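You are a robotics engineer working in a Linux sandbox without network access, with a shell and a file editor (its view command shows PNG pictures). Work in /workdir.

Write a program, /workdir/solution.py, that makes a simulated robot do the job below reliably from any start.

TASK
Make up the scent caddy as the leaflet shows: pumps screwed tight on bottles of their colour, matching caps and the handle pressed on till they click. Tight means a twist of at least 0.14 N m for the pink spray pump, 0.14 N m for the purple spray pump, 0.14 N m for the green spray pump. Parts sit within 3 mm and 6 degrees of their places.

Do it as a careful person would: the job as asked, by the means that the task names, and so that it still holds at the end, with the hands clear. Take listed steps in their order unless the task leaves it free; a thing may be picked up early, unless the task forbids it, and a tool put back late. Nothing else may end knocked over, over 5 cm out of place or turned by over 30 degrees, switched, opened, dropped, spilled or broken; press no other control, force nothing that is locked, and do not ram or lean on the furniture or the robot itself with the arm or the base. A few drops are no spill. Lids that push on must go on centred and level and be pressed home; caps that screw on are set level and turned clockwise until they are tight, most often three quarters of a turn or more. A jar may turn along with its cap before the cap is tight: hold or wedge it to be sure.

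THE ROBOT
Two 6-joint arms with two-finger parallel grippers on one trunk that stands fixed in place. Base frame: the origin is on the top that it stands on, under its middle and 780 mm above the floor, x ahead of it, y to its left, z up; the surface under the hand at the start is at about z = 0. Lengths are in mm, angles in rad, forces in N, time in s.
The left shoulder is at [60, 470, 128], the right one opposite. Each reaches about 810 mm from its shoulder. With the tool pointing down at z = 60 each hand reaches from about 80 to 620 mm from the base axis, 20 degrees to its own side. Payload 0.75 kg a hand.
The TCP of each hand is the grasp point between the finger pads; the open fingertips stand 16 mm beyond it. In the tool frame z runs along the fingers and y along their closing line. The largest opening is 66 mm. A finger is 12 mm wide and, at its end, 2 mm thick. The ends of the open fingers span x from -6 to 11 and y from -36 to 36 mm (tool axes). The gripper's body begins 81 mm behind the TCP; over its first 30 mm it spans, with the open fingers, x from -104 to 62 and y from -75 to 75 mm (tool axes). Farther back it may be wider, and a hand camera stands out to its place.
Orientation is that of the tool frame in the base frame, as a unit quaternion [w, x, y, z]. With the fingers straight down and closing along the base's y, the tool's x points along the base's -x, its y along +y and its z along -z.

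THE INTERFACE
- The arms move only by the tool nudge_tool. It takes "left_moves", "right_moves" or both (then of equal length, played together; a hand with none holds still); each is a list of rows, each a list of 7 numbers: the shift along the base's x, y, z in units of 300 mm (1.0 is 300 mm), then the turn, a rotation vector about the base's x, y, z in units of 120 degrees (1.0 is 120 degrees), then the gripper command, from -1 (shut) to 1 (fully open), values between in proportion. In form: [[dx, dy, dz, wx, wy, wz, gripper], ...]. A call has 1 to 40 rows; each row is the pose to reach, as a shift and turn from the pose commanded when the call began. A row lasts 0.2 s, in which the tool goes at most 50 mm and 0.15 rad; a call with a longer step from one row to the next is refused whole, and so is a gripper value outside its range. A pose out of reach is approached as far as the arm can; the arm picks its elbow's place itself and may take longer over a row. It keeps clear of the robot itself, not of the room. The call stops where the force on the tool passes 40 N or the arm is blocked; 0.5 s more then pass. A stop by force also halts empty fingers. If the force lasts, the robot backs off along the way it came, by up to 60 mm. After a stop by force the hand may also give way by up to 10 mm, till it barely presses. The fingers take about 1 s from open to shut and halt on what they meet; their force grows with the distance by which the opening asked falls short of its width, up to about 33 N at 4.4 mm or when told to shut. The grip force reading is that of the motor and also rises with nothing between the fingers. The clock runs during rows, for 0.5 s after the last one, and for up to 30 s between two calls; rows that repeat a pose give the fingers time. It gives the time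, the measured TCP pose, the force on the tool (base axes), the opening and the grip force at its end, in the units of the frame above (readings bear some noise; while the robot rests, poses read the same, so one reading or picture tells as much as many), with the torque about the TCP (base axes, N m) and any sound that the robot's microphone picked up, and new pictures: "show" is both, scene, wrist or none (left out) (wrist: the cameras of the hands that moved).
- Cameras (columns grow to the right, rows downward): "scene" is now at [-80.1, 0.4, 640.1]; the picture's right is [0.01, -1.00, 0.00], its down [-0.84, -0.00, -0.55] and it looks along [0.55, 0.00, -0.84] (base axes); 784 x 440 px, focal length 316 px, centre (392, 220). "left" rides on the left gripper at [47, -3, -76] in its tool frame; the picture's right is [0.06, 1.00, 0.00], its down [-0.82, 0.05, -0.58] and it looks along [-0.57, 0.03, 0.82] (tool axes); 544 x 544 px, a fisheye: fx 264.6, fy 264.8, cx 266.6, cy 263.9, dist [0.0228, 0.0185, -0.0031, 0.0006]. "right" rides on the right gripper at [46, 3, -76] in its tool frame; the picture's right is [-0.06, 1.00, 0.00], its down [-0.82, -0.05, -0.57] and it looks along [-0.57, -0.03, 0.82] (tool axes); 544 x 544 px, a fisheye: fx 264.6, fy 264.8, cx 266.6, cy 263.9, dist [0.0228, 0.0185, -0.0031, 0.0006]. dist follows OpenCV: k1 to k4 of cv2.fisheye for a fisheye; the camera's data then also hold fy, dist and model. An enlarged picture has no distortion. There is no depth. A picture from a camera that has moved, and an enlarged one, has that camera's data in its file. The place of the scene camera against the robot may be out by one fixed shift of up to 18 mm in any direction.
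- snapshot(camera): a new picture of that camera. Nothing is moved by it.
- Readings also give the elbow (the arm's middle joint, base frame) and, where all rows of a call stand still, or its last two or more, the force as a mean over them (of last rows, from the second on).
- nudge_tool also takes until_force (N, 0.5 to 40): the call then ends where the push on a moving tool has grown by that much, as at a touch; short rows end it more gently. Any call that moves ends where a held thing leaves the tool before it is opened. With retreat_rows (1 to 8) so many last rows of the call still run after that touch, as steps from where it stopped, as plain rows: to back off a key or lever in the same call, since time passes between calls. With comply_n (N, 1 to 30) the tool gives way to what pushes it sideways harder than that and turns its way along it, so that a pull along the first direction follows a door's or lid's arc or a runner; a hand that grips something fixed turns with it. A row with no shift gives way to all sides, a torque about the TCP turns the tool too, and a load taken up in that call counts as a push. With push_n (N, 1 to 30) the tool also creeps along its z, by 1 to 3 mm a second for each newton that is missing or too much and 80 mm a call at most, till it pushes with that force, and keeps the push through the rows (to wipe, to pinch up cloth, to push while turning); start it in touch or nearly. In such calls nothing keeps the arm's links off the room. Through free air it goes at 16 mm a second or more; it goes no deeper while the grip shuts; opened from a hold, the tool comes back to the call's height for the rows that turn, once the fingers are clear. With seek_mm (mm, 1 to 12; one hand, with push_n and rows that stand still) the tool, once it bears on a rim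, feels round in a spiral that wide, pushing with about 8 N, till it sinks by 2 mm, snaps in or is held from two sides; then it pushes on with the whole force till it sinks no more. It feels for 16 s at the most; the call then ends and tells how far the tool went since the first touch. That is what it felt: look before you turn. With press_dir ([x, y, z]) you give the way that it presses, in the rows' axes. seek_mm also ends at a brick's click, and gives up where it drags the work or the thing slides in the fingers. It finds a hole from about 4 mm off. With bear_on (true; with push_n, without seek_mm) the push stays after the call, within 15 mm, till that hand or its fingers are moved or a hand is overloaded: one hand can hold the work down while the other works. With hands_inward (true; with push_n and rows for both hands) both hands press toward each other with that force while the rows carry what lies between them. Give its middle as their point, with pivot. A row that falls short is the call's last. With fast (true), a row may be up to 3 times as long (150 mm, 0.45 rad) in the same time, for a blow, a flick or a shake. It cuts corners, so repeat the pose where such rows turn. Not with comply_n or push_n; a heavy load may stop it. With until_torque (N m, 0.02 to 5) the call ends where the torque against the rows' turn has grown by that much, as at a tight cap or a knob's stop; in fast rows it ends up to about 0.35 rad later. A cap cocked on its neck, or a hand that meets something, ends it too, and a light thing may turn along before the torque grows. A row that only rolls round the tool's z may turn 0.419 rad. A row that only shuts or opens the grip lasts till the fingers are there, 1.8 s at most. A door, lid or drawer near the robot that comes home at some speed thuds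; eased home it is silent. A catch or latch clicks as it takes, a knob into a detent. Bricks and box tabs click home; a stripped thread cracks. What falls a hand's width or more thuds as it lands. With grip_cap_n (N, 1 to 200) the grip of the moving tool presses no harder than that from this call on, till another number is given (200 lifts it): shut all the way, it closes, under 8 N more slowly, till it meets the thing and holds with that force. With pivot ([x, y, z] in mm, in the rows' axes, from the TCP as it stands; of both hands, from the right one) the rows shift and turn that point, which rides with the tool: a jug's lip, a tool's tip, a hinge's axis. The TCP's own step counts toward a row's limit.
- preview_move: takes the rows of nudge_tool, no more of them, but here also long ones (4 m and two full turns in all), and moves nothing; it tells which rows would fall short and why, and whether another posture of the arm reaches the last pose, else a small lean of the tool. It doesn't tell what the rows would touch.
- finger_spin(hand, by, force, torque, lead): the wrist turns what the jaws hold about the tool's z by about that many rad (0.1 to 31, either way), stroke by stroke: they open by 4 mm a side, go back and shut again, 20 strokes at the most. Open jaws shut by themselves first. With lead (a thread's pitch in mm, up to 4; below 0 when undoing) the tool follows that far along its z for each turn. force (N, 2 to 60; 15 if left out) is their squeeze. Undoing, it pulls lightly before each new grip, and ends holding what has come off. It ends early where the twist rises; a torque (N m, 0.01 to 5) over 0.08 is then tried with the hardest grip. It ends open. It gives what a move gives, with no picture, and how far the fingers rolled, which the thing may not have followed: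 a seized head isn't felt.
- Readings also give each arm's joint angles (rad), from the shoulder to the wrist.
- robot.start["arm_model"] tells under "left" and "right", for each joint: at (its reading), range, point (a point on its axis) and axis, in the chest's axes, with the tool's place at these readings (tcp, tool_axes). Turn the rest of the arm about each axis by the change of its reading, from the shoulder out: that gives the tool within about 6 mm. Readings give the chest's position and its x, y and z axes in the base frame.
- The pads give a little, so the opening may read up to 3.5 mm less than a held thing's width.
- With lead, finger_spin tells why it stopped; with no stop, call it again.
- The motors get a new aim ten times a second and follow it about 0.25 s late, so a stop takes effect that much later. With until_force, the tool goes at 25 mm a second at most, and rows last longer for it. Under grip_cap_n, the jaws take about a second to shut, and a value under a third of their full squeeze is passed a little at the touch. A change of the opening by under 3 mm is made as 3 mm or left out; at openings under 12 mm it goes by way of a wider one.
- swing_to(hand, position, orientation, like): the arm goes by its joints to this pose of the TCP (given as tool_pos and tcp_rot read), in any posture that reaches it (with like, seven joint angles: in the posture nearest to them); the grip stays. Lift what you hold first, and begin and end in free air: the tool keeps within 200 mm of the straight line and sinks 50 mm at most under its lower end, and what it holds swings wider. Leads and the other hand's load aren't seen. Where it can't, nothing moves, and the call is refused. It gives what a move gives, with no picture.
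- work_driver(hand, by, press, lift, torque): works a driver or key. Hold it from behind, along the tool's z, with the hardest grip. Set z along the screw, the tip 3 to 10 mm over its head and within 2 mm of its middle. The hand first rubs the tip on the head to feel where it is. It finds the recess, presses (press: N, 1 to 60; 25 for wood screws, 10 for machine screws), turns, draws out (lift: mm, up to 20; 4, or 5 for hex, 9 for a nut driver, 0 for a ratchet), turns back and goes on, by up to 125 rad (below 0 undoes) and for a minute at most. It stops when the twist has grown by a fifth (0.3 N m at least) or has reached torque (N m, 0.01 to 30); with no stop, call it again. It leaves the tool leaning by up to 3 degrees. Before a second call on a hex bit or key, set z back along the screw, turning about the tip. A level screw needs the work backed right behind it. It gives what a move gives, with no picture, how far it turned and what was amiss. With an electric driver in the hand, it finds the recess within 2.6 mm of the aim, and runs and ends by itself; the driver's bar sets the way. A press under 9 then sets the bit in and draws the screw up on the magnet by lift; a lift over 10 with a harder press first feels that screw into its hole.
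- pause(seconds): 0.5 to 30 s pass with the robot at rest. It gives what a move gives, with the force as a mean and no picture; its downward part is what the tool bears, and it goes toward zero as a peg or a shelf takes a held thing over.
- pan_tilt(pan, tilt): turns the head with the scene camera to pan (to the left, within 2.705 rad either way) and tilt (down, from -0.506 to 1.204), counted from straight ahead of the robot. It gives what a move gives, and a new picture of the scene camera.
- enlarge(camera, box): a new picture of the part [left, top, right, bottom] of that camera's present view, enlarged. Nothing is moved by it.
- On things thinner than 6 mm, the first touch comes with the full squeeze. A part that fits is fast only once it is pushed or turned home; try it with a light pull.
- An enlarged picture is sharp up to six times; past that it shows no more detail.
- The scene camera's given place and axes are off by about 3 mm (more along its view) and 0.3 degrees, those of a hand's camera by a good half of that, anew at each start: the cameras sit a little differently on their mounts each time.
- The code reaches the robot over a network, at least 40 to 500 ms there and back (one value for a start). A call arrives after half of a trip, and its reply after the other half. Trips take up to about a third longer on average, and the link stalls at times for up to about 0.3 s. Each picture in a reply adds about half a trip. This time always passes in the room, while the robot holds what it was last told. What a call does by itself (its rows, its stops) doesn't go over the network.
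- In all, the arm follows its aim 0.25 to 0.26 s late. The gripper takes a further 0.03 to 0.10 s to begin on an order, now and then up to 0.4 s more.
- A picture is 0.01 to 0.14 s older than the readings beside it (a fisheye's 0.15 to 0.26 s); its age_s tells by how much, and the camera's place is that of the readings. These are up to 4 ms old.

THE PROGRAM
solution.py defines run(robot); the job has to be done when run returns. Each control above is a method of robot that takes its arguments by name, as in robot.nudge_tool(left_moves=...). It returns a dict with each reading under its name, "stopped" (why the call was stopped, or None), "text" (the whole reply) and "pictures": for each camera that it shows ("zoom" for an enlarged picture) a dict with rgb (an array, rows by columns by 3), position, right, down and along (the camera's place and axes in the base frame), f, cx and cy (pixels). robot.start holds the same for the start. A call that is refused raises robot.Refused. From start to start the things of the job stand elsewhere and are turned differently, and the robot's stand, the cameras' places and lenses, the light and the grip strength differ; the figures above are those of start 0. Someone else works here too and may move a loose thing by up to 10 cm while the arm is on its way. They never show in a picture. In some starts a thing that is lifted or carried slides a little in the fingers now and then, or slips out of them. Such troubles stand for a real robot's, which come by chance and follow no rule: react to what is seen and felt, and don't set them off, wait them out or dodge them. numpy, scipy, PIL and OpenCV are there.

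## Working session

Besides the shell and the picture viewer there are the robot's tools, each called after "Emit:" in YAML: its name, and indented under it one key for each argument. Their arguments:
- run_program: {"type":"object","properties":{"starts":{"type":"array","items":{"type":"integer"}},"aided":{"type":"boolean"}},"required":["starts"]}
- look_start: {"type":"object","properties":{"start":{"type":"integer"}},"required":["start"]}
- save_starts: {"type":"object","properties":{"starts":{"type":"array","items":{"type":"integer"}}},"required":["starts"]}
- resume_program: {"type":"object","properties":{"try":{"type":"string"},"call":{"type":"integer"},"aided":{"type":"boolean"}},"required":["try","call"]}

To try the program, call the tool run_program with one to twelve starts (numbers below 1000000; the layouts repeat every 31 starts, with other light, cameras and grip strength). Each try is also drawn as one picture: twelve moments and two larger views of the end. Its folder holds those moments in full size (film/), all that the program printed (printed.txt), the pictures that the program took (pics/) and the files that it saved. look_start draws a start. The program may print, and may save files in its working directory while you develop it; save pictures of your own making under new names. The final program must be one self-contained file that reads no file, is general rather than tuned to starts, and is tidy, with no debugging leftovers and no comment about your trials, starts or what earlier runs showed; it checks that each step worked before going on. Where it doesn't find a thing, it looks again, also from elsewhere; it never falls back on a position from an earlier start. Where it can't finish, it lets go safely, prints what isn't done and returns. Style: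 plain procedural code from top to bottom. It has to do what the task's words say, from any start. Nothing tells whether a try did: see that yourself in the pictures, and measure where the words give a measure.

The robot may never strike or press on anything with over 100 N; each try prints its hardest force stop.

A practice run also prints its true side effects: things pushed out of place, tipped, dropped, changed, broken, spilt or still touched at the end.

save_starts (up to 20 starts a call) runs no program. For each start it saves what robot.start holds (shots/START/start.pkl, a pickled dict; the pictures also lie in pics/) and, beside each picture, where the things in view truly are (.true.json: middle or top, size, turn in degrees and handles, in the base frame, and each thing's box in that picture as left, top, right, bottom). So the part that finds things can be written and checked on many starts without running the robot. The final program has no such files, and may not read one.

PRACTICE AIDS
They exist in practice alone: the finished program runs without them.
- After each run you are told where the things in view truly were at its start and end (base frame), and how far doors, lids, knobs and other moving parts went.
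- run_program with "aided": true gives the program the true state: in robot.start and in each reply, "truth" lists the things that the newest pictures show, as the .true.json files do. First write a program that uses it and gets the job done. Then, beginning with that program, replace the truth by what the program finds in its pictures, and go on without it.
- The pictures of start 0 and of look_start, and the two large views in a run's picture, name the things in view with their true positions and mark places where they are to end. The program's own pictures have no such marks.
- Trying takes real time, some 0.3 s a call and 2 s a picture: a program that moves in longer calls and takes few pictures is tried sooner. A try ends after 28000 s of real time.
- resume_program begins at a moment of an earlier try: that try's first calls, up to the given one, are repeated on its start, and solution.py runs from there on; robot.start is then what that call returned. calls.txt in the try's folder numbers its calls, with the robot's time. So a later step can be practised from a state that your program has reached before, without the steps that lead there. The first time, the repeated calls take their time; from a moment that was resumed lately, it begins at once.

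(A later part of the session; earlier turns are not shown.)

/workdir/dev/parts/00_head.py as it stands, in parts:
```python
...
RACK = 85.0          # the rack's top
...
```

Emit:
run_program:
  starts: [2304,10,5027,5094,5008,5013,5090,5053,5093,5005,5041,5096]
  aided: true

```text
start 2304: the program ran to its end; ended at 1228 s after 852 calls; force stops 0; side effects: none; picture: runs/038_start2304/film.png
truly, at the start (base frame, mm): pink scent bottle middle [305.0, 225.0, 57.0], turned -90.0 degrees; purple scent bottle middle [305.0, 150.0, 57.0], turned -90.0 degrees; green scent bottle middle [305.0, 300.0, 57.0], turned -90.0 degrees; pink spray pump middle [385.0, -327.0, 71.0], turned -90.0 degrees; purple spray pump middle [385.0, -265.0, 71.0], turned -90.0 degrees; green spray pump middle [385.0, -203.0, 71.0], turned -90.0 degrees; pink dust cap middle [290.0, -327.0, 22.0], turned -90.0 degrees; purple dust cap middle [290.0, -265.0, 22.0], turned -90.0 degrees; green dust cap middle [290.0, -203.0, 22.0], turned -90.0 degrees; grey carrying handle middle [420.0, 225.0, 84.0], turned -90.0 degrees; white bottle holder middle [335.0, -20.0, 31.0], turned -90.0 degrees; scent sprayer board middle [345.0, -20.0, 43.0], turned -90.0 degrees; spray head middle [624.0, -415.0, 111.0], turned 152.0 degrees; leaflet middle [630.0, 150.0, 133.0], turned -90.0 degrees; heat dial middle [674.0, -214.0, 101.0], turned to 0.0 degrees (shut 0.0, open 270.0); bunch of keys middle [207.0, -444.0, 4.0], turned -90.0 degrees
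truly, at the end (base frame, mm): pink scent bottle middle [334.0, 41.0, 61.0], turned -90.0 degrees; purple scent bottle middle [335.0, -21.0, 61.0], turned -90.0 degrees; green scent bottle middle [335.0, -83.0, 61.0], turned -90.0 degrees; pink spray pump middle [334.0, 41.0, 80.0], turned -99.0 degrees; purple spray pump middle [335.0, -21.0, 80.0], turned -103.0 degrees; green spray pump middle [335.0, -83.0, 80.0], turned -97.0 degrees; pink dust cap middle [334.0, 41.0, 125.0], turned 24.0 degrees; purple dust cap middle [335.0, -21.0, 125.0], turned 10.0 degrees; green dust cap middle [335.0, -83.0, 125.0], turned -70.0 degrees; grey carrying handle middle [335.0, -21.0, 114.0], turned -90.0 degrees; bunch of keys middle [207.0, -444.0, 4.0], turned -90.0 degrees; left brass key middle [200.0, -468.0, 2.0], turned to -60.0 degrees (shut -60.0, open 60.0); right brass key middle [231.0, -481.0, 2.0], turned to -60.0 degrees (shut -60.0, open 60.0); folded blue jersey middle [405.0, -648.0, 93.0], turned -91.0 degrees; folded brown cloth middle [427.0, -675.0, 119.0], its own corners [[293.0, -564.0, 117.0], [295.0, -570.0, 119.0], [299.0, -571.0, 121.0], [306.0, -567.0, 122.0]], 27% lying open; folded teal batik headscarf middle [429.0, -684.0, 126.0], its own corners [[308.0, -580.0, 125.0], [309.0, -586.0, 126.0], [314.0, -586.0, 128.0], [320.0, -583.0, 129.0]], 27% lying open
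truly, parts that move: heat dial turns from 0 (shut) to 270 (open) degrees: 0 at the start, 0 to 0 on the way, 0 at the end; left brass key turns from -60 (shut) to 60 (open) degrees: -60 at the start, -60 to -60 on the way, -60 at the end; right brass key turns from -60 (shut) to 60 (open) degrees: -60 at the start, -60 to -60 on the way, -60 at the end; spray trigger turns from 0 (shut) to 20 (open) degrees: -0 at the start, -0 to -0 on the way, -0 at the end

start 10: the program ran to its end; ended at 1182 s after 840 calls; force stops 0; side effects: none; picture: runs/038_start10/film.png
truly, at the start (base frame, mm): pink scent bottle middle [305.0, 225.0, 57.0], turned -90.0 degrees; purple scent bottle middle [305.0, 150.0, 57.0], turned -90.0 degrees; green scent bottle middle [305.0, 300.0, 57.0], turned -90.0 degrees; pink spray pump middle [385.0, -327.0, 71.0], turned -90.0 degrees; purple spray pump middle [385.0, -265.0, 71.0], turned -90.0 degrees; green spray pump middle [385.0, -203.0, 71.0], turned -90.0 degrees; pink dust cap middle [290.0, -327.0, 22.0], turned -90.0 degrees; purple dust cap middle [290.0, -265.0, 22.0], turned -90.0 degrees; green dust cap middle [290.0, -203.0, 22.0], turned -90.0 degrees; grey carrying handle middle [420.0, 225.0, 84.0], turned -90.0 degrees; white bottle holder middle [335.0, -20.0, 31.0], turned -90.0 degrees; scent sprayer board middle [345.0, -20.0, 43.0], turned -90.0 degrees; leaflet middle [630.0, 150.0, 133.0], turned -90.0 degrees; bunch of keys middle [208.0, -444.0, 4.0], turned -90.0 degrees; heat dial middle [674.0, -213.0, 101.0], turned to 0.0 degrees (shut 0.0, open 270.0); left brass key middle [200.0, -468.0, 2.0], turned to -60.0 degrees (shut -60.0, open 60.0)
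truly, at the end (base frame, mm): pink scent bottle middle [334.0, 41.0, 61.0], turned -90.0 degrees; purple scent bottle middle [335.0, -21.0, 61.0], turned -90.0 degrees; green scent bottle middle [335.0, -83.0, 61.0], turned -90.0 degrees; pink spray pump middle [334.0, 41.0, 80.0], turned -102.0 degrees; purple spray pump middle [335.0, -21.0, 80.0], turned -99.0 degrees; green spray pump middle [335.0, -83.0, 80.0], turned -101.0 degrees; pink dust cap middle [334.0, 41.0, 125.0], turned 38.0 degrees; purple dust cap middle [335.0, -21.0, 125.0], turned 12.0 degrees; green dust cap middle [335.0, -83.0, 125.0], turned -84.0 degrees; grey carrying handle middle [335.0, -21.0, 114.0], turned -90.0 degrees; bunch of keys middle [208.0, -444.0, 4.0], turned -90.0 degrees; left brass key middle [200.0, -468.0, 2.0], turned to -60.0 degrees (shut -60.0, open 60.0); right brass key middle [231.0, -481.0, 2.0], turned to -60.0 degrees (shut -60.0, open 60.0); folded blue jersey middle [405.0, -648.0, 93.0], turned -91.0 degrees; folded brown cloth middle [427.0, -675.0, 119.0], its own corners [[293.0, -564.0, 117.0], [295.0, -570.0, 119.0], [299.0, -571.0, 121.0], [306.0, -567.0, 122.0]], 27% lying open; folded teal batik headscarf middle [429.0, -684.0, 126.0], its own corners [[309.0, -580.0, 125.0], [310.0, -586.0, 126.0], [314.0, -586.0, 128.0], [320.0, -583.0, 129.0]], 27% lying open
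truly, parts that move: heat dial turns from 0 (shut) to 270 (open) degrees: 0 at the start, 0 to 0 on the way, 0 at the end; left brass key turns from -60 (shut) to 60 (open) degrees: -60 at the start, -60 to -60 on the way, -60 at the end; right brass key turns from -60 (shut) to 60 (open) degrees: -60 at the start, -60 to -60 on the way, -60 at the end; spray trigger turns from 0 (shut) to 20 (open) degrees: -0 at the start, -0 to -0 on the way, -0 at the end

start 5027: the program ran to its end; ended at 583 s after 326 calls; force stops 0; side effects: none; picture: runs/038_start5027/film.png
truly, at the start (base frame, mm): pink scent bottle middle [305.0, 225.0, 57.0], turned -90.0 degrees; purple scent bottle middle [305.0, 150.0, 57.0], turned -90.0 degrees; green scent bottle middle [305.0, 300.0, 57.0], turned -90.0 degrees; pink spray pump middle [385.0, -327.0, 71.0], turned -90.0 degrees; purple spray pump middle [385.0, -265.0, 71.0], turned -90.0 degrees; green spray pump middle [385.0, -203.0, 71.0], turned -90.0 degrees; pink dust cap middle [315.0, -408.0, 12.0], turned 3.0 degrees; purple dust cap middle [290.0, -265.0, 22.0], turned -90.0 degrees; green dust cap middle [290.0, -203.0, 22.0], turned -90.0 degrees; grey carrying handle middle [420.0, 225.0, 84.0], turned -90.0 degrees; white bottle holder middle [335.0, -20.0, 31.0], turned -90.0 degrees; scent sprayer board middle [345.0, -20.0, 43.0], turned -90.0 degrees; leaflet middle [630.0, 150.0, 133.0], turned -90.0 degrees; spray head middle [624.0, -415.0, 111.0], turned 152.0 degrees; bunch of keys middle [208.0, -444.0, 4.0], turned -90.0 degrees; right brass key middle [231.0, -481.0, 2.0], turned to -60.0 degrees (shut -60.0, open 60.0)
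truly, at the end (base frame, mm): pink scent bottle middle [335.0, 43.0, 61.0], turned -93.0 degrees; purple scent bottle middle [335.0, -20.0, 61.0], turned -90.0 degrees; green scent bottle middle [334.0, -82.0, 61.0], turned -90.0 degrees; pink spray pump middle [335.0, 43.0, 80.0], turned -103.0 degrees; purple spray pump middle [385.0, -265.0, 71.0], turned -90.0 degrees; green spray pump middle [385.0, -203.0, 71.0], turned -90.0 degrees; pink dust cap middle [315.0, -408.0, 12.0], turned 3.0 degrees; purple dust cap middle [290.0, -265.0, 22.0], turned -90.0 degrees; green dust cap middle [290.0, -203.0, 22.0], turned -90.0 degrees; grey carrying handle middle [420.0, 225.0, 84.0], turned -90.0 degrees; bunch of keys middle [208.0, -444.0, 4.0], turned -90.0 degrees; left brass key middle [200.0, -468.0, 2.0], turned to -60.0 degrees (shut -60.0, open 60.0); right brass key middle [231.0, -481.0, 2.0], turned to -60.0 degrees (shut -60.0, open 60.0); folded blue jersey middle [405.0, -648.0, 93.0], turned -91.0 degrees; folded brown cloth middle [427.0, -675.0, 119.0], its own corners [[293.0, -564.0, 117.0], [295.0, -570.0, 119.0], [299.0, -571.0, 121.0], [306.0, -567.0, 122.0]], 27% lying open; folded teal batik headscarf middle [429.0, -684.0, 126.0], its own corners [[309.0, -580.0, 125.0], [310.0, -586.0, 126.0], [314.0, -586.0, 128.0], [320.0, -583.0, 129.0]], 27% lying open
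truly, parts that move: right brass key turns from -60 (shut) to 60 (open) degrees: -60 at the start, -60 to -60 on the way, -60 at the end; left brass key turns from -60 (shut) to 60 (open) degrees: -60 at the start, -60 to -60 on the way, -60 at the end; heat dial turns from 0 (shut) to 270 (open) degrees: 0 at the start, 0 to 0 on the way, 0 at the end; spray trigger turns from 0 (shut) to 20 (open) degrees: -0 at the start, -0 to -0 on the way, -0 at the end

start 5094: the program ran to its end; ended at 1488 s after 874 calls; force stops 0; side effects: none; picture: runs/038_start5094/film.png
truly, at the start (base frame, mm): pink scent bottle middle [305.0, 225.0, 57.0], turned -90.0 degrees; purple scent bottle middle [305.0, 150.0, 57.0], turned -90.0 degrees; green scent bottle middle [305.0, 300.0, 57.0], turned -90.0 degrees; pink spray pump middle [385.0, -327.0, 71.0], turned -90.0 degrees; purple spray pump middle [385.0, -265.0, 71.0], turned -90.0 degrees; green spray pump middle [385.0, -203.0, 71.0], turned -90.0 degrees; pink dust cap middle [290.0, -327.0, 22.0], turned -90.0 degrees; purple dust cap middle [290.0, -265.0, 22.0], turned -90.0 degrees; green dust cap middle [290.0, -203.0, 22.0], turned -90.0 degrees; grey carrying handle middle [420.0, 225.0, 84.0], turned -90.0 degrees; white bottle holder middle [335.0, -20.0, 31.0], turned -90.0 degrees; scent sprayer board middle [345.0, -20.0, 43.0], turned -90.0 degrees; leaflet middle [630.0, 150.0, 133.0], turned -90.0 degrees; spray head middle [624.0, -415.0, 111.0], turned 152.0 degrees; bunch of keys middle [208.0, -444.0, 4.0], turned -90.0 degrees; heat dial middle [674.0, -213.0, 101.0], turned to 0.0 degrees (shut 0.0, open 270.0)
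truly, at the end (base frame, mm): pink scent bottle middle [335.0, 41.0, 61.0], turned -90.0 degrees; purple scent bottle middle [335.0, -21.0, 61.0], turned -90.0 degrees; green scent bottle middle [334.0, -83.0, 61.0], turned -90.0 degrees; pink spray pump middle [335.0, 41.0, 80.0], turned -102.0 degrees; purple spray pump middle [335.0, -21.0, 80.0], turned -94.0 degrees; green spray pump middle [334.0, -83.0, 80.0], turned -98.0 degrees; pink dust cap middle [335.0, 41.0, 125.0], turned 66.0 degrees; purple dust cap middle [335.0, -21.0, 125.0], turned 13.0 degrees; green dust cap middle [334.0, -83.0, 125.0], turned -28.0 degrees; grey carrying handle middle [335.0, -21.0, 114.0], turned -90.0 degrees; bunch of keys middle [208.0, -444.0, 4.0], turned -90.0 degrees; left brass key middle [200.0, -468.0, 2.0], turned to -60.0 degrees (shut -60.0, open 60.0); right brass key middle [231.0, -481.0, 2.0], turned to -60.0 degrees (shut -60.0, open 60.0); folded blue jersey middle [405.0, -648.0, 93.0], turned -91.0 degrees; folded brown cloth middle [427.0, -675.0, 119.0], its own corners [[293.0, -564.0, 117.0], [295.0, -570.0, 119.0], [299.0, -571.0, 121.0], [306.0, -567.0, 122.0]], 27% lying open; folded teal batik headscarf middle [429.0, -684.0, 126.0], its own corners [[309.0, -580.0, 125.0], [310.0, -586.0, 126.0], [314.0, -586.0, 128.0], [320.0, -583.0, 129.0]], 27% lying open
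truly, parts that move: heat dial turns from 0 (shut) to 270 (open) degrees: 0 at the start, 0 to 0 on the way, 0 at the end; right brass key turns from -60 (shut) to 60 (open) degrees: -60 at the start, -60 to -60 on the way, -60 at the end; left brass key turns from -60 (shut) to 60 (open) degrees: -60 at the start, -60 to -60 on the way, -60 at the end; spray trigger turns from 0 (shut) to 20 (open) degrees: -0 at the start, -0 to -0 on the way, -0 at the end

start 5008: the program ran to its end; ended at 1368 s after 888 calls; force stops 0; side effects: none; picture: runs/038_start5008/film.png
truly, at the start (base frame, mm): pink scent bottle middle [305.0, 225.0, 57.0], turned -90.0 degrees; purple scent bottle middle [305.0, 150.0, 57.0], turned -90.0 degrees; green scent bottle middle [305.0, 300.0, 57.0], turned -90.0 degrees; pink spray pump middle [385.0, -327.0, 71.0], turned -90.0 degrees; purple spray pump middle [385.0, -265.0, 71.0], turned -90.0 degrees; green spray pump middle [385.0, -203.0, 71.0], turned -90.0 degrees; pink dust cap middle [236.0, -412.0, 12.0], turned 3.0 degrees; purple dust cap middle [358.0, -438.0, 13.0], turned 153.0 degrees; green dust cap middle [290.0, -203.0, 22.0], turned -90.0 degrees; grey carrying handle middle [420.0, 225.0, 84.0], turned -90.0 degrees; white bottle holder middle [335.0, -20.0, 31.0], turned -90.0 degrees; scent sprayer board middle [345.0, -20.0, 43.0], turned -90.0 degrees; leaflet middle [630.0, 150.0, 133.0], turned -90.0 degrees; spray head middle [624.0, -415.0, 111.0], turned 152.0 degrees; bunch of keys middle [207.0, -444.0, 4.0], turned -90.0 degrees; right brass key middle [231.0, -481.0, 2.0], turned to -60.0 degrees (shut -60.0, open 60.0)
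truly, at the end (base frame, mm): pink scent bottle middle [335.0, 42.0, 61.0], turned -90.0 degrees; purple scent bottle middle [335.0, -21.0, 61.0], turned -90.0 degrees; green scent bottle middle [335.0, -83.0, 61.0], turned -90.0 degrees; pink spray pump middle [335.0, 42.0, 80.0], turned -101.0 degrees; purple spray pump middle [335.0, -21.0, 80.0], turned -27.0 degrees; green spray pump middle [335.0, -83.0, 80.0], turned -102.0 degrees; pink dust cap middle [335.0, 42.0, 125.0], turned -147.0 degrees; purple dust cap middle [335.0, -21.0, 125.0], turned -44.0 degrees; green dust cap middle [335.0, -83.0, 125.0], turned -101.0 degrees; grey carrying handle middle [335.0, -21.0, 114.0], turned -90.0 degrees; bunch of keys middle [207.0, -444.0, 4.0], turned -90.0 degrees; left brass key middle [200.0, -468.0, 2.0], turned to -60.0 degrees (shut -60.0, open 60.0); right brass key middle [231.0, -481.0, 2.0], turned to -60.0 degrees (shut -60.0, open 60.0); folded blue jersey middle [405.0, -648.0, 93.0], turned -91.0 degrees; folded brown cloth middle [427.0, -675.0, 119.0], its own corners [[293.0, -564.0, 117.0], [295.0, -570.0, 119.0], [299.0, -571.0, 121.0], [306.0, -567.0, 122.0]], 27% lying open; folded teal batik headscarf middle [429.0, -684.0, 126.0], its own corners [[308.0, -580.0, 125.0], [309.0, -586.0, 126.0], [314.0, -586.0, 128.0], [320.0, -583.0, 129.0]], 27% lying open
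truly, parts that move: right brass key turns from -60 (shut) to 60 (open) degrees: -60 at the start, -60 to -60 on the way, -60 at the end; left brass key turns from -60 (shut) to 60 (open) degrees: -60 at the start, -60 to -60 on the way, -60 at the end; heat dial turns from 0 (shut) to 270 (open) degrees: 0 at the start, 0 to 0 on the way, 0 at the end; spray trigger turns from 0 (shut) to 20 (open) degrees: -0 at the start, -0 to -0 on the way, -0 at the end

start 5013: the program ran to its end; ended at 1184 s after 682 calls; force stops 0; side effects: none; picture: runs/038_start5013/film.png
truly, at the start (base frame, mm): pink scent bottle middle [305.0, 225.0, 57.0], turned -90.0 degrees; purple scent bottle middle [305.0, 150.0, 57.0], turned -90.0 degrees; green scent bottle middle [305.0, 300.0, 57.0], turned -90.0 degrees; pink spray pump middle [385.0, -327.0, 71.0], turned -90.0 degrees; purple spray pump middle [385.0, -265.0, 71.0], turned -90.0 degrees; green spray pump middle [385.0, -203.0, 71.0], turned -90.0 degrees; pink dust cap middle [344.0, -412.0, 12.0], turned -1.0 degrees; purple dust cap middle [290.0, -265.0, 22.0], turned -90.0 degrees; green dust cap middle [290.0, -203.0, 22.0], turned -90.0 degrees; grey carrying handle middle [420.0, 225.0, 84.0], turned -90.0 degrees; white bottle holder middle [335.0, -20.0, 31.0], turned -90.0 degrees; scent sprayer board middle [345.0, -20.0, 43.0], turned -90.0 degrees; leaflet middle [630.0, 150.0, 133.0], turned -90.0 degrees; bunch of keys middle [207.0, -444.0, 4.0], turned -90.0 degrees; left brass key middle [200.0, -468.0, 2.0], turned to -60.0 degrees (shut -60.0, open 60.0); right brass key middle [231.0, -481.0, 2.0], turned to -60.0 degrees (shut -60.0, open 60.0)
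truly, at the end (base frame, mm): pink scent bottle middle [335.0, 42.0, 61.0], turned -90.0 degrees; purple scent bottle middle [335.0, -20.0, 61.0], turned -92.0 degrees; green scent bottle middle [335.0, -82.0, 61.0], turned -92.0 degrees; pink spray pump middle [335.0, 42.0, 80.0], turned -86.0 degrees; purple spray pump middle [335.0, -20.0, 80.0], turned -101.0 degrees; green spray pump middle [335.0, -82.0, 80.0], turned -105.0 degrees; pink dust cap middle [335.0, 42.0, 125.0], turned 173.0 degrees; purple dust cap middle [372.0, -257.0, 22.0], turned -86.0 degrees; green dust cap middle [290.0, -203.0, 22.0], turned -90.0 degrees; grey carrying handle middle [420.0, 225.0, 84.0], turned -90.0 degrees; bunch of keys middle [207.0, -444.0, 4.0], turned -90.0 degrees; left brass key middle [200.0, -468.0, 2.0], turned to -60.0 degrees (shut -60.0, open 60.0); right brass key middle [231.0, -481.0, 2.0], turned to -60.0 degrees (shut -60.0, open 60.0); folded blue jersey middle [405.0, -648.0, 93.0], turned -91.0 degrees; folded brown cloth middle [427.0, -675.0, 119.0], its own corners [[293.0, -564.0, 117.0], [295.0, -570.0, 119.0], [299.0, -571.0, 121.0], [306.0, -567.0, 122.0]], 27% lying open; folded teal batik headscarf middle [429.0, -684.0, 126.0], its own corners [[308.0, -580.0, 125.0], [309.0, -586.0, 126.0], [314.0, -586.0, 128.0], [320.0, -583.0, 129.0]], 27% lying open
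truly, parts that move: left brass key turns from -60 (shut) to 60 (open) degrees: -60 at the start, -60 to -60 on the way, -60 at the end; right brass key turns from -60 (shut) to 60 (open) degrees: -60 at the start, -60 to -60 on the way, -60 at the end; heat dial turns from 0 (shut) to 270 (open) degrees: 0 at the start, 0 to 0 on the way, 0 at the end; spray trigger turns from 0 (shut) to 20 (open) degrees: -0 at the start, -0 to -0 on the way, -0 at the end

start 5090: the program ran to its end; ended at 1222 s after 838 calls; force stops 0; side effects: none; picture: runs/038_start5090/film.png
truly, at the start (base frame, mm): pink scent bottle middle [305.0, 225.0, 57.0], turned -90.0 degrees; purple scent bottle middle [305.0, 150.0, 57.0], turned -90.0 degrees; green scent bottle middle [305.0, 300.0, 57.0], turned -90.0 degrees; pink spray pump middle [385.0, -327.0, 71.0], turned -90.0 degrees; purple spray pump middle [385.0, -265.0, 71.0], turned -90.0 degrees; green spray pump middle [385.0, -203.0, 71.0], turned -90.0 degrees; pink dust cap middle [290.0, -327.0, 22.0], turned -90.0 degrees; purple dust cap middle [261.0, -417.0, 13.0], turned 10.0 degrees; green dust cap middle [290.0, -203.0, 22.0], turned -90.0 degrees; grey carrying handle middle [420.0, 225.0, 84.0], turned -90.0 degrees; white bottle holder middle [335.0, -20.0, 31.0], turned -90.0 degrees; scent sprayer board middle [345.0, -20.0, 43.0], turned -90.0 degrees; spray head middle [624.0, -415.0, 111.0], turned 152.0 degrees; heat dial middle [674.0, -213.0, 101.0], turned to 0.0 degrees (shut 0.0, open 270.0); purple spray bottle middle [621.0, -413.0, 81.0], turned 152.0 degrees; leaflet middle [630.0, 150.0, 133.0], turned -90.0 degrees
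truly, at the end (base frame, mm): pink scent bottle middle [334.0, 43.0, 61.0], turned -91.0 degrees; purple scent bottle middle [335.0, -20.0, 61.0], turned -91.0 degrees; green scent bottle middle [335.0, -81.0, 61.0], turned -90.0 degrees; pink spray pump middle [334.0, 43.0, 80.0], turned -5.0 degrees; purple spray pump middle [335.0, -20.0, 80.0], turned -100.0 degrees; green spray pump middle [335.0, -81.0, 80.0], turned -101.0 degrees; pink dust cap middle [334.0, 43.0, 125.0], turned 69.0 degrees; purple dust cap middle [335.0, -20.0, 125.0], turned 98.0 degrees; green dust cap middle [335.0, -81.0, 125.0], turned -73.0 degrees; grey carrying handle middle [335.0, -20.0, 114.0], turned -90.0 degrees; bunch of keys middle [208.0, -444.0, 4.0], turned -90.0 degrees; left brass key middle [200.0, -468.0, 2.0], turned to -60.0 degrees (shut -60.0, open 60.0); right brass key middle [231.0, -481.0, 2.0], turned to -60.0 degrees (shut -60.0, open 60.0); folded blue jersey middle [405.0, -648.0, 93.0], turned -91.0 degrees; folded brown cloth middle [427.0, -675.0, 119.0], its own corners [[293.0, -564.0, 117.0], [295.0, -570.0, 119.0], [299.0, -571.0, 121.0], [306.0, -567.0, 122.0]], 27% lying open; folded teal batik headscarf middle [429.0, -684.0, 126.0], its own corners [[309.0, -580.0, 125.0], [310.0, -586.0, 126.0], [314.0, -586.0, 128.0], [320.0, -583.0, 129.0]], 27% lying open
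truly, parts that move: heat dial turns from 0 (shut) to 270 (open) degrees: 0 at the start, 0 to 0 on the way, 0 at the end; left brass key turns from -60 (shut) to 60 (open) degrees: -60 at the start, -60 to -60 on the way, -60 at the end; right brass key turns from -60 (shut) to 60 (open) degrees: -60 at the start, -60 to -60 on the way, -60 at the end; spray trigger turns from 0 (shut) to 20 (open) degrees: -0 at the start, -0 to -0 on the way, -0 at the end

start 5053: the program ran to its end; ended at 1399 s after 826 calls; force stops 0; side effects: none; picture: runs/038_start5053/film.png
truly, at the start (base frame, mm): pink scent bottle middle [305.0, 225.0, 57.0], turned -90.0 degrees; purple scent bottle middle [305.0, 150.0, 57.0], turned -90.0 degrees; green scent bottle middle [305.0, 300.0, 57.0], turned -90.0 degrees; pink spray pump middle [385.0, -327.0, 71.0], turned -90.0 degrees; purple spray pump middle [385.0, -265.0, 71.0], turned -90.0 degrees; green spray pump middle [385.0, -203.0, 71.0], turned -90.0 degrees; pink dust cap middle [352.0, -383.0, 22.0], turned 173.0 degrees; purple dust cap middle [290.0, -265.0, 22.0], turned -90.0 degrees; green dust cap middle [290.0, -203.0, 22.0], turned -90.0 degrees; grey carrying handle middle [420.0, 225.0, 84.0], turned -90.0 degrees; white bottle holder middle [335.0, -20.0, 31.0], turned -90.0 degrees; scent sprayer board middle [345.0, -20.0, 43.0], turned -90.0 degrees; leaflet middle [630.0, 150.0, 133.0], turned -90.0 degrees; bunch of keys middle [207.0, -444.0, 4.0], turned -90.0 degrees; left brass key middle [200.0, -468.0, 2.0], turned to -60.0 degrees (shut -60.0, open 60.0); right brass key middle [231.0, -481.0, 2.0], turned to -60.0 degrees (shut -60.0, open 60.0)
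truly, at the end (base frame, mm): pink scent bottle middle [335.0, 41.0, 61.0], turned -90.0 degrees; purple scent bottle middle [334.0, -21.0, 61.0], turned -90.0 degrees; green scent bottle middle [335.0, -82.0, 61.0], turned -90.0 degrees; pink spray pump middle [335.0, 41.0, 80.0], turned -104.0 degrees; purple spray pump middle [334.0, -21.0, 80.0], turned -103.0 degrees; green spray pump middle [335.0, -82.0, 80.0], turned -120.0 degrees; pink dust cap middle [335.0, 41.0, 125.0], turned -133.0 degrees; purple dust cap middle [334.0, -21.0, 125.0], turned 12.0 degrees; green dust cap middle [335.0, -82.0, 125.0], turned -82.0 degrees; grey carrying handle middle [335.0, -21.0, 114.0], turned -90.0 degrees; bunch of keys middle [207.0, -444.0, 4.0], turned -90.0 degrees; left brass key middle [200.0, -468.0, 2.0], turned to -60.0 degrees (shut -60.0, open 60.0); right brass key middle [231.0, -481.0, 2.0], turned to -60.0 degrees (shut -60.0, open 60.0); folded blue jersey middle [405.0, -648.0, 93.0], turned -91.0 degrees; folded brown cloth middle [427.0, -675.0, 119.0], its own corners [[293.0, -564.0, 117.0], [295.0, -570.0, 119.0], [299.0, -571.0, 121.0], [306.0, -567.0, 122.0]], 27% lying open; folded teal batik headscarf middle [429.0, -684.0, 126.0], its own corners [[308.0, -580.0, 125.0], [309.0, -586.0, 126.0], [314.0, -586.0, 128.0], [320.0, -583.0, 129.0]], 27% lying open
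truly, parts that move: left brass key turns from -60 (shut) to 60 (open) degrees: -60 at the start, -60 to -60 on the way, -60 at the end; right brass key turns from -60 (shut) to 60 (open) degrees: -60 at the start, -60 to -60 on the way, -60 at the end; heat dial turns from 0 (shut) to 270 (open) degrees: 0 at the start, 0 to 0 on the way, 0 at the end; spray trigger turns from 0 (shut) to 20 (open) degrees: -0 at the start, -0 to -0 on the way, -0 at the end

start 5093: the program ran to its end; ended at 1274 s after 845 calls; force stops 0; side effects: none; picture: runs/038_start5093/film.png
truly, at the start (base frame, mm): pink scent bottle middle [305.0, 275.0, 57.0], turned -90.0 degrees; purple scent bottle middle [305.0, 200.0, 57.0], turned -90.0 degrees; green scent bottle middle [305.0, 350.0, 57.0], turned -90.0 degrees; pink spray pump middle [385.0, -277.0, 71.0], turned -90.0 degrees; purple spray pump middle [385.0, -215.0, 71.0], turned -90.0 degrees; green spray pump middle [385.0, -153.0, 71.0], turned -90.0 degrees; pink dust cap middle [348.0, -338.0, 22.0], turned 138.0 degrees; purple dust cap middle [293.0, -368.0, 13.0], turned -67.0 degrees; green dust cap middle [290.0, -153.0, 22.0], turned -90.0 degrees; grey carrying handle middle [420.0, 275.0, 84.0], turned -90.0 degrees; white bottle holder middle [335.0, 30.0, 31.0], turned -90.0 degrees; scent sprayer board middle [345.0, 30.0, 43.0], turned -90.0 degrees; bunch of keys middle [207.0, -394.0, 4.0], turned -90.0 degrees; left brass key middle [200.0, -418.0, 2.0], turned to -60.0 degrees (shut -60.0, open 60.0); right brass key middle [231.0, -431.0, 2.0], turned to -60.0 degrees (shut -60.0, open 60.0); leaflet middle [630.0, 200.0, 133.0], turned -90.0 degrees
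truly, at the end (base frame, mm): pink scent bottle middle [336.0, 93.0, 61.0], turned -90.0 degrees; purple scent bottle middle [335.0, 31.0, 61.0], turned -91.0 degrees; green scent bottle middle [335.0, -32.0, 61.0], turned -90.0 degrees; pink spray pump middle [336.0, 93.0, 80.0], turned 2.0 degrees; purple spray pump middle [335.0, 31.0, 80.0], turned -101.0 degrees; green spray pump middle [335.0, -32.0, 80.0], turned -41.0 degrees; pink dust cap middle [336.0, 93.0, 125.0], turned -145.0 degrees; purple dust cap middle [335.0, 31.0, 125.0], turned 72.0 degrees; green dust cap middle [335.0, -32.0, 125.0], turned -6.0 degrees; grey carrying handle middle [335.0, 31.0, 114.0], turned -90.0 degrees; bunch of keys middle [207.0, -394.0, 4.0], turned -90.0 degrees; right brass key middle [231.0, -431.0, 2.0], turned to -60.0 degrees (shut -60.0, open 60.0); left brass key middle [200.0, -418.0, 2.0], turned to -60.0 degrees (shut -60.0, open 60.0); folded blue jersey middle [405.0, -598.0, 93.0], turned -91.0 degrees; folded brown cloth middle [427.0, -625.0, 119.0], its own corners [[293.0, -514.0, 117.0], [295.0, -520.0, 119.0], [299.0, -521.0, 121.0], [306.0, -517.0, 122.0]], 27% lying open; folded teal batik headscarf middle [429.0, -634.0, 126.0], its own corners [[308.0, -530.0, 125.0], [309.0, -536.0, 126.0], [314.0, -536.0, 128.0], [320.0, -533.0, 129.0]], 27% lying open
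truly, parts that move: left brass key turns from -60 (shut) to 60 (open) degrees: -60 at the start, -60 to -60 on the way, -60 at the end; right brass key turns from -60 (shut) to 60 (open) degrees: -60 at the start, -60 to -60 on the way, -60 at the end; spray trigger turns from 0 (shut) to 20 (open) degrees: -0 at the start, -0 to -0 on the way, -0 at the end; heat dial turns from 0 (shut) to 270 (open) degrees: 0 at the start, 0 to 0 on the way, 0 at the end

start 5005: the program ran to its end; ended at 1598 s after 913 calls; force stops 0; side effects: none; picture: runs/038_start5005/film.png
truly, at the start (base frame, mm): pink scent bottle middle [305.0, 225.0, 57.0], turned -90.0 degrees; purple scent bottle middle [305.0, 150.0, 57.0], turned -90.0 degrees; green scent bottle middle [305.0, 300.0, 57.0], turned -90.0 degrees; pink spray pump middle [385.0, -327.0, 71.0], turned -90.0 degrees; purple spray pump middle [385.0, -265.0, 71.0], turned -90.0 degrees; green spray pump middle [385.0, -203.0, 71.0], turned -90.0 degrees; pink dust cap middle [229.0, -415.0, 12.0], turned 180.0 degrees; purple dust cap middle [291.0, -430.0, 13.0], turned -165.0 degrees; green dust cap middle [290.0, -203.0, 22.0], turned -90.0 degrees; grey carrying handle middle [420.0, 225.0, 84.0], turned -90.0 degrees; white bottle holder middle [335.0, -20.0, 31.0], turned -90.0 degrees; scent sprayer board middle [345.0, -20.0, 43.0], turned -90.0 degrees; leaflet middle [630.0, 150.0, 133.0], turned -90.0 degrees; bunch of keys middle [207.0, -444.0, 4.0], turned -90.0 degrees; left brass key middle [200.0, -468.0, 2.0], turned to -60.0 degrees (shut -60.0, open 60.0); spray head middle [624.0, -415.0, 111.0], turned 152.0 degrees
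truly, at the end (base frame, mm): pink scent bottle middle [334.0, 41.0, 61.0], turned -90.0 degrees; purple scent bottle middle [334.0, -20.0, 61.0], turned -90.0 degrees; green scent bottle middle [334.0, -83.0, 61.0], turned -90.0 degrees; pink spray pump middle [334.0, 41.0, 80.0], turned -101.0 degrees; purple spray pump middle [334.0, -20.0, 80.0], turned -102.0 degrees; green spray pump middle [334.0, -83.0, 80.0], turned -41.0 degrees; pink dust cap middle [334.0, 41.0, 125.0], turned -54.0 degrees; purple dust cap middle [334.0, -20.0, 125.0], turned -28.0 degrees; green dust cap middle [334.0, -83.0, 125.0], turned -70.0 degrees; grey carrying handle middle [334.0, -21.0, 114.0], turned -90.0 degrees; bunch of keys middle [207.0, -444.0, 4.0], turned -90.0 degrees; left brass key middle [200.0, -468.0, 2.0], turned to -60.0 degrees (shut -60.0, open 60.0); right brass key middle [231.0, -481.0, 2.0], turned to -60.0 degrees (shut -60.0, open 60.0); folded blue jersey middle [405.0, -648.0, 93.0], turned -91.0 degrees; folded brown cloth middle [427.0, -675.0, 119.0], its own corners [[293.0, -564.0, 117.0], [295.0, -570.0, 119.0], [299.0, -571.0, 121.0], [306.0, -567.0, 122.0]], 27% lying open; folded teal batik headscarf middle [429.0, -684.0, 126.0], its own corners [[308.0, -580.0, 125.0], [309.0, -586.0, 126.0], [314.0, -586.0, 128.0], [320.0, -583.0, 129.0]], 27% lying open
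truly, parts that move: left brass key turns from -60 (shut) to 60 (open) degrees: -60 at the start, -60 to -60 on the way, -60 at the end; right brass key turns from -60 (shut) to 60 (open) degrees: -60 at the start, -60 to -60 on the way, -60 at the end; heat dial turns from 0 (shut) to 270 (open) degrees: 0 at the start, 0 to 0 on the way, 0 at the end; spray trigger turns from 0 (shut) to 20 (open) degrees: -0 at the start, -0 to -0 on the way, -0 at the end

start 5041: the program ran to its end; ended at 1619 s after 853 calls; force stops 0; side effects: none; picture: runs/038_start5041/film.png
truly, at the start (base frame, mm): pink scent bottle middle [305.0, 225.0, 57.0], turned -90.0 degrees; purple scent bottle middle [305.0, 150.0, 57.0], turned -90.0 degrees; green scent bottle middle [305.0, 300.0, 57.0], turned -90.0 degrees; pink spray pump middle [385.0, -327.0, 71.0], turned -90.0 degrees; purple spray pump middle [385.0, -265.0, 71.0], turned -90.0 degrees; green spray pump middle [385.0, -203.0, 71.0], turned -90.0 degrees; pink dust cap middle [220.0, -415.0, 12.0], turned -177.0 degrees; purple dust cap middle [292.0, -418.0, 13.0], turned -48.0 degrees; green dust cap middle [290.0, -203.0, 22.0], turned -90.0 degrees; grey carrying handle middle [420.0, 225.0, 84.0], turned -90.0 degrees; white bottle holder middle [335.0, -20.0, 31.0], turned -90.0 degrees; scent sprayer board middle [345.0, -20.0, 43.0], turned -90.0 degrees; bunch of keys middle [207.0, -444.0, 4.0], turned -90.0 degrees; leaflet middle [630.0, 150.0, 133.0], turned -90.0 degrees; left brass key middle [200.0, -468.0, 2.0], turned to -60.0 degrees (shut -60.0, open 60.0); right brass key middle [231.0, -481.0, 2.0], turned to -60.0 degrees (shut -60.0, open 60.0)
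truly, at the end (base frame, mm): pink scent bottle middle [335.0, 41.0, 61.0], turned -91.0 degrees; purple scent bottle middle [336.0, -20.0, 61.0], turned -90.0 degrees; green scent bottle middle [335.0, -82.0, 61.0], turned -91.0 degrees; pink spray pump middle [335.0, 41.0, 80.0], turned -3.0 degrees; purple spray pump middle [336.0, -20.0, 80.0], turned -99.0 degrees; green spray pump middle [335.0, -82.0, 80.0], turned -86.0 degrees; pink dust cap middle [335.0, 41.0, 125.0], turned -10.0 degrees; purple dust cap middle [336.0, -20.0, 125.0], turned 119.0 degrees; green dust cap middle [335.0, -82.0, 125.0], turned -96.0 degrees; grey carrying handle middle [335.0, -21.0, 114.0], turned -90.0 degrees; bunch of keys middle [213.0, -444.0, 4.0], turned -91.0 degrees; right brass key middle [247.0, -470.0, 2.0], turned to 2.0 degrees (shut -60.0, open 60.0); left brass key middle [206.0, -468.0, 2.0], turned to -60.0 degrees (shut -60.0, open 60.0); folded blue jersey middle [405.0, -648.0, 93.0], turned -91.0 degrees; folded brown cloth middle [427.0, -675.0, 119.0], its own corners [[293.0, -564.0, 117.0], [295.0, -570.0, 119.0], [299.0, -571.0, 121.0], [306.0, -567.0, 122.0]], 27% lying open; folded teal batik headscarf middle [429.0, -684.0, 126.0], its own corners [[308.0, -580.0, 125.0], [309.0, -586.0, 126.0], [314.0, -586.0, 128.0], [320.0, -583.0, 129.0]], 27% lying open
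truly, parts that move: left brass key turns from -60 (shut) to 60 (open) degrees: -60 at the start, -60 to -60 on the way, -60 at the end; right brass key turns from -60 (shut) to 60 (open) degrees: -60 at the start, -60 to 2.3 on the way, 2 at the end; heat dial turns from 0 (shut) to 270 (open) degrees: 0 at the start, 0 to 0 on the way, 0 at the end; spray trigger turns from 0 (shut) to 20 (open) degrees: -0 at the start, -0 to -0 on the way, -0 at the end

start 5096: the program ran to its end; ended at 1390 s after 879 calls; force stops 0; side effects: none; picture: runs/038_start5096/film.png
truly, at the start (base frame, mm): pink scent bottle middle [305.0, 225.0, 57.0], turned -90.0 degrees; purple scent bottle middle [305.0, 150.0, 57.0], turned -90.0 degrees; green scent bottle middle [305.0, 300.0, 57.0], turned -90.0 degrees; pink spray pump middle [385.0, -327.0, 71.0], turned -90.0 degrees; purple spray pump middle [385.0, -265.0, 71.0], turned -90.0 degrees; green spray pump middle [385.0, -203.0, 71.0], turned -90.0 degrees; pink dust cap middle [276.0, -418.0, 12.0], turned -179.0 degrees; purple dust cap middle [345.0, -437.0, 13.0], turned -176.0 degrees; green dust cap middle [290.0, -203.0, 22.0], turned -90.0 degrees; grey carrying handle middle [420.0, 225.0, 84.0], turned -90.0 degrees; white bottle holder middle [335.0, -20.0, 31.0], turned -90.0 degrees; scent sprayer board middle [345.0, -20.0, 43.0], turned -90.0 degrees; leaflet middle [630.0, 150.0, 133.0], turned -90.0 degrees; spray head middle [624.0, -415.0, 111.0], turned 152.0 degrees; heat dial middle [674.0, -213.0, 101.0], turned to 0.0 degrees (shut 0.0, open 270.0); bunch of keys middle [208.0, -444.0, 4.0], turned -90.0 degrees
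truly, at the end (base frame, mm): pink scent bottle middle [336.0, 42.0, 61.0], turned -90.0 degrees; purple scent bottle middle [336.0, -21.0, 61.0], turned -90.0 degrees; green scent bottle middle [336.0, -82.0, 61.0], turned -90.0 degrees; pink spray pump middle [336.0, 42.0, 80.0], turned 2.0 degrees; purple spray pump middle [336.0, -21.0, 80.0], turned -98.0 degrees; green spray pump middle [336.0, -82.0, 80.0], turned -104.0 degrees; pink dust cap middle [336.0, 42.0, 125.0], turned -33.0 degrees; purple dust cap middle [336.0, -21.0, 125.0], turned -34.0 degrees; green dust cap middle [336.0, -82.0, 125.0], turned -94.0 degrees; grey carrying handle middle [336.0, -20.0, 114.0], turned -90.0 degrees; bunch of keys middle [208.0, -444.0, 4.0], turned -90.0 degrees; left brass key middle [200.0, -468.0, 2.0], turned to -60.0 degrees (shut -60.0, open 60.0); right brass key middle [231.0, -481.0, 2.0], turned to -60.0 degrees (shut -60.0, open 60.0); folded blue jersey middle [405.0, -648.0, 93.0], turned -91.0 degrees; folded brown cloth middle [427.0, -675.0, 119.0], its own corners [[293.0, -564.0, 117.0], [295.0, -570.0, 119.0], [299.0, -571.0, 121.0], [306.0, -567.0, 122.0]], 27% lying open; folded teal batik headscarf middle [429.0, -684.0, 126.0], its own corners [[309.0, -580.0, 125.0], [310.0, -586.0, 126.0], [314.0, -586.0, 128.0], [320.0, -583.0, 129.0]], 27% lying open
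truly, parts that move: heat dial turns from 0 (shut) to 270 (open) degrees: 0 at the start, 0 to 0 on the way, 0 at the end; left brass key turns from -60 (shut) to 60 (open) degrees: -60 at the start, -60 to -60 on the way, -60 at the end; right brass key turns from -60 (shut) to 60 (open) degrees: -60 at the start, -60 to -60 on the way, -60 at the end; spray trigger turns from 0 (shut) to 20 (open) degrees: -0 at the start, -0 to -0 on the way, -0 at the end
```

```bash
cd /workdir
dev/sm 038 | cut -c1-150; grep -h "colour" runs/038_*/log.txt | python3 -c "
import sys,re,ast
R=[]
for l in sys.stdin:
    d=ast.literal_eval(l[l.index('{'):]); n=l.split('colour')[1].split()
    if n[0]!='handle': o=d.pop(n[0]); R.append((round(o-max(d.values()),2),o,n[0],n[1]))
print(len(R),sorted(R)[:6])"
```

```text
== 038_start10
[840] PRINT The caddy is made up.
takes 10 puts 10 retries 3 twist [0.24, 0.26, 0.25] snapF [17, 22, 18, 20] other [] final 0.83 calls [840]
== 038_start2304
[852] PRINT The caddy is made up.
takes 10 puts 10 retries 6 twist [0.25, 0.25, 0.24] snapF [19, 20, 20, 17] other [] final 0.6 calls [852]
== 038_start5005
[913] PRINT The caddy is made up.
takes 11 puts 11 retries 4 twist [0.23, 0.24, 0.23] snapF [16, 14, 14, 22] other [] final 0.8 calls [913]
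== 038_start5008
[286] > search purple pump
[286] < take purple pump False t=449 cpu=1
[291] > search purple pump
[291] < take purple pump False t=461 cpu=1
[296] > search purple pump
[296] < take purple pump False t=472 cpu=1
[888] PRINT The caddy is made up.
takes 14 puts 11 retries 2 twist [0.24, 0.24, 0.27] snapF [13, 25, 12, 24] other [] final 0.8 calls [888]
== 038_start5013
[675] UNSEEN ['purple cap']
[675] > search purple cap
[675] < take purple cap False t=1166 cpu=1
[678] > search purple cap
[679] PRINT Stopped: the purple cap can't be taken as it lies
[682] PRINT Not done: purple cap, green cap, handle
takes 9 puts 8 retries 3 twist [0.26, 0.24, 0.25] snapF [14] other [] final 0.89 calls [682]
== 038_start5027
[273] > search purple pump
[273] < take purple pump False t=465 cpu=1
[278] > search purple pump
[278] < take purple pump False t=477 cpu=1
[283] > search purple pump
[283] < take purple pump False t=489 cpu=0
[285] > search purple pump
[290] > search purple pump
[290] < take purple pump False t=501 cpu=1
[295] > search purple pump
[295] < take purple pump False t=513 cpu=0
[300] > search purple pump
[300] < take purple pump False t=524 cpu=1
[305] > search purple pump
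[305] < take purple pump False t=536 cpu=0
[307] > search purple pump
[311] > search purple pump
[311] < take purple pump False t=548 cpu=0
[313] > search purple pump
[317] > search purple pump
[317] < take purple pump False t=560 cpu=0
[322] > search purple pump
[322] < take purple pump False t=572 cpu=0
[322] PRINT Stopped: the purple pump would not go into its place
[326] PRINT Not done: purple pump, green pump, pink cap, purple cap, green cap, handle
takes 14 puts 4 retries 0 twist [0.23] snapF [] other [] final 0.89 calls [326]
== 038_start5041
[853] PRINT The caddy is made up.
takes 11 puts 11 retries 1 twist [0.23, 0.24, 0.23] snapF [13, 15, 11, 14] other [] final 0.6 calls [853]
== 038_start5053
[826] PRINT The caddy is made up.
takes 10 puts 10 retries 0 twist [0.26, 0.24, 0.34] snapF [19, 19, 12, 13] other [] final 0.6 calls [826]
== 038_start5090
[838] PRINT The caddy is made up.
takes 10 puts 10 retries 7 twist [0.34, 0.24, 0.24] snapF [14, 15, 13, 21] other [] final 0.92 calls [838]
== 038_start5093
[845] PRINT The caddy is made up.
takes 10 puts 10 retries 1 twist [0.24, 0.23, 0.24] snapF [15, 15, 22, 12] other [] final 0.8 calls [845]
== 038_start5094
[874] PRINT The caddy is made up.
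takes 10 puts 10 retries 5 twist [0.25, 0.27, 0.24] snapF [11, 19, 18, 16] other [] final 0.87 calls [874]
== 038_start5096
[879] PRINT The caddy is made up.
takes 11 puts 11 retries 5 twist [0.23, 0.23, 0.27] snapF [18, 14, 22, 13] other [] final 0.75 calls [879]
119 [(-0.12, 0.38, 'purple', 'pump'), (-0.11, 0.39, 'purple', 'pump'), (-0.11, 0.4, 'purple', 'pump'), (-0.1, 0.38, 'purple', 'pump'), (-0.1, 0.41, 'purple', 'pump'), (-0.09, 0.41, 'purple', 'pump')]
```

```bash
cd /workdir && sed -n '/^def board_shape/,$p' dev/parts/10_shapes.py; grep -n "PLAN pink cap" -A14 runs/038_start5041/log.txt | grep -v TRUTH | cut -c1-160 | sed 's/  */ /g' | head -18
```

```text
def board_shape():
    """The board with its jig, rack and holder; the origin is on the table under the holder."""
    pieces = [solid(block((10, 0, 4.5), (320, 740, 9)), "wood"),
              solid(block((0, 0, 24.5), (52, 222, 29), 8, False), "white"),
              solid(block((50, -245, 81), (40, 190, 8)), "brown")]
    for s in (-1, 1):
        pieces += [solid(block((50, -245 + 89 * s, 43), (40, 12, 68)), "brown"),
                   solid(block((0, 117.5 * s, 16), (36, 12, 14)), "brown"),
                   solid(block((32.5, 80 * s, 16), (12, 40, 14)), "brown"),
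                   solid(block((-32.5, 80 * s, 16), (12, 40, 14)), "brown"),
                   solid(lathe([(3.5, 39), (3.5, 49), (1.5, 52)], (0, PEG * s), 12), "white")]
    return pieces + [solid(block((0, y, 39), (38, 50, 0.1)), "pocket") for y in POCKETS.values()]


def room_shape():
    """The table, and the space round the board that is left to other things, in the board's axes."""
    boxes = [((0, 0, -20), (700, 1100, 40)), ((245, 0, 135), (100, 1000, 270)),
             ((50, 520, 70), (300, 100, 140)), ((50, -520, 70), (300, 100, 140))]
    return [solid(block(centre, size), "room") for centre, size in boxes]


def bottle_shape(colour):
    """Origin in the middle of the foot, label toward -x."""
    return [solid(block((0, 0, BODY / 2), (33.6, 45.8, BODY), 4), colour),
            solid(lathe([(8.8, BODY), (8.8, 95)]), colour),
            solid(block((-16.9, 0, 51.9), (0.2, 34.5, 36.3)), "label")]


def pump_shape(colour):
    """Origin in the middle of the collar's lower rim."""
    return [solid(lathe([(13.3, 0), (13.3, 15), (13.0, 18)]), colour),
            solid(lathe([(9, 18), (9, 25)]), colour),
            solid(lathe([(6.8, 25), (6.8, 37.8)]), "white"),
            solid(lathe([(1.7, -TUBE), (1.7, 0)], sides=10), "tube")]


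def cap_shape(colour):
    """Origin in the middle of the rim."""
    return [solid(lathe([(11.6, 0), (11.6, 24.6), (10.2, 26)]), colour)]


def handle_shape():
    """Origin midway between the mouths of the two sockets."""
    pieces = [solid(block((0, 0, GRIP), (16, 80, 14), 3), "grey")]
    for s in (-1, 1):
        bend = [(0, s * (PEG - 22 + 22 * np.sin(a)), GRIP - 22 + 22 * np.cos(a))
                for a in np.radians([0, 30, 60, 90])]
        line = [(0, 40 * s, GRIP)] + bend + [(0, PEG * s, 21)]
        pieces += [solid(rod(a, b, 5), "grey") for a, b in zip(line, line[1:])]
        pieces.append(solid(lathe([(7.7, 0), (7.7, 15), (5, 21)], (0, PEG * s), 20), "grey"))
    return pieces


@functools.cache
def hand_shape(width):
    """Rail, motor, both camera mounts and the fingers at this opening, in tool axes."""
    boxes = [((0, 0, -96), (58, 152, 32)), ((-4, 0, -165), (64, 60, 110)),
             ((-66, 0, -122), (80, 48, 58)), ((46, 0, -88), (34, 26, 22))]
    pieces = [solid(block(centre, size), "hand") for centre, size in boxes]
    return pieces + [solid([(x, s * (width / 2 + y), z) for x, y, z in FINGER], "hand") for s in (-1, 1)]


@functools.cache
def shape(name):
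    """The pieces of a thing, such as "board" or "pink pump"."""
    *colour, kind = name.split()
    return {"board": board_shape, "bottle": bottle_shape, "pump": pump_shape, "cap": cap_shape,
            "handle": handle_shape, "room": room_shape}[kind](*colour)


def kind_of(name):
    return name.split()[-1]
657:[573] PLAN pink cap right at [ 216. -400.7 11.6] lean 90 tool tilt 0 stop [ 248.8 -194.9 20.6]
658-[573] > take pink cap
659-[574] t=1102 nudge_tool right [ 0. 0. 0. -0. 0. 0.] -> [ 227. -401.5 322.3] F [2.6 1.3 3.4] w 42.6 
660-[575] t=1106 nudge_tool right [ -6.9 -13.8 -229.5 -2.5 0.6 91. ] -> [ 218. -415.4 94. ] F [1.1 0.8 2.9] w 42.6 
661-[576] fit 0 right:[ 0.2 -1.8 -0.7 0.1 -0.2 0.2] pink cap:[-0.6 -0.1 0. -0. -0. 1.9] board=0.64/124 pink cap=0.96/53
663-[576] colour pink cap True {'pink': 0.79, 'purple': 0.0, 'green': 0.0}
664-[577] t=1110 nudge_tool right [ -2.4 4.5 -32.1 0.2 1.2 2.5] -> [ 216.1 -415.5 61.9] F [ 1.5 -0.9 2.3] w 42.6 
665-[578] fit 0 right:[ 0.2 0.1 -0.1 0.1 -0. 0.1] pink cap:[-0.1 -0.1 0.1 -0. 0. 2.9] board=0.71/75 pink cap=0.86/66
667-[578] miss rise 40 beside 1.0 above 40.2 Fz 2.3
668-[579] t=1113 nudge_tool right [ 0.6 1. -20.2 -0.1 0.1 3. ] -> [ 214.9 -413.1 41.5] F [2.2 0. 1.7] w 42.6 
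669-[580] fit 0 right:[ 0.5 0.2 -0.5 0.2 -0. 0.2] pink cap:[ 0. -0.2 0.1 -0. 0. 0.6] board=0.74/47 pink cap=0.82/78
671-[580] miss rise 20 beside 1.9 above 19.2 Fz 1.7
--
710:[605] PLAN pink cap right at [ 248.2 -195.7 20.4] lean 89 tool tilt 44 stop False
711-[605] > take pink cap
712-[606] t=1162 nudge_tool right [ 0. 0. 0. 0. 0. -0.] -> [ 228.9 -404.2 323. ] F [ 0.2 1.5 -3.8] w 40.7 
713-[607] t=1169 nudge_tool right [ -2.8 226.4 -227.4 -61.6 14.3 139.2] -> [ 226.7 -185.4 96.4] F [-0.3 0.8 1.7] w 40.7 
714-[608] t=1170 nudge_tool right [-2.3 2.3 -2.8 -0.9 0.1 1.6] -> [ 224.8 -183.7 93.1] F [ 0.2 -1.7 2. ] w 40.7 
```

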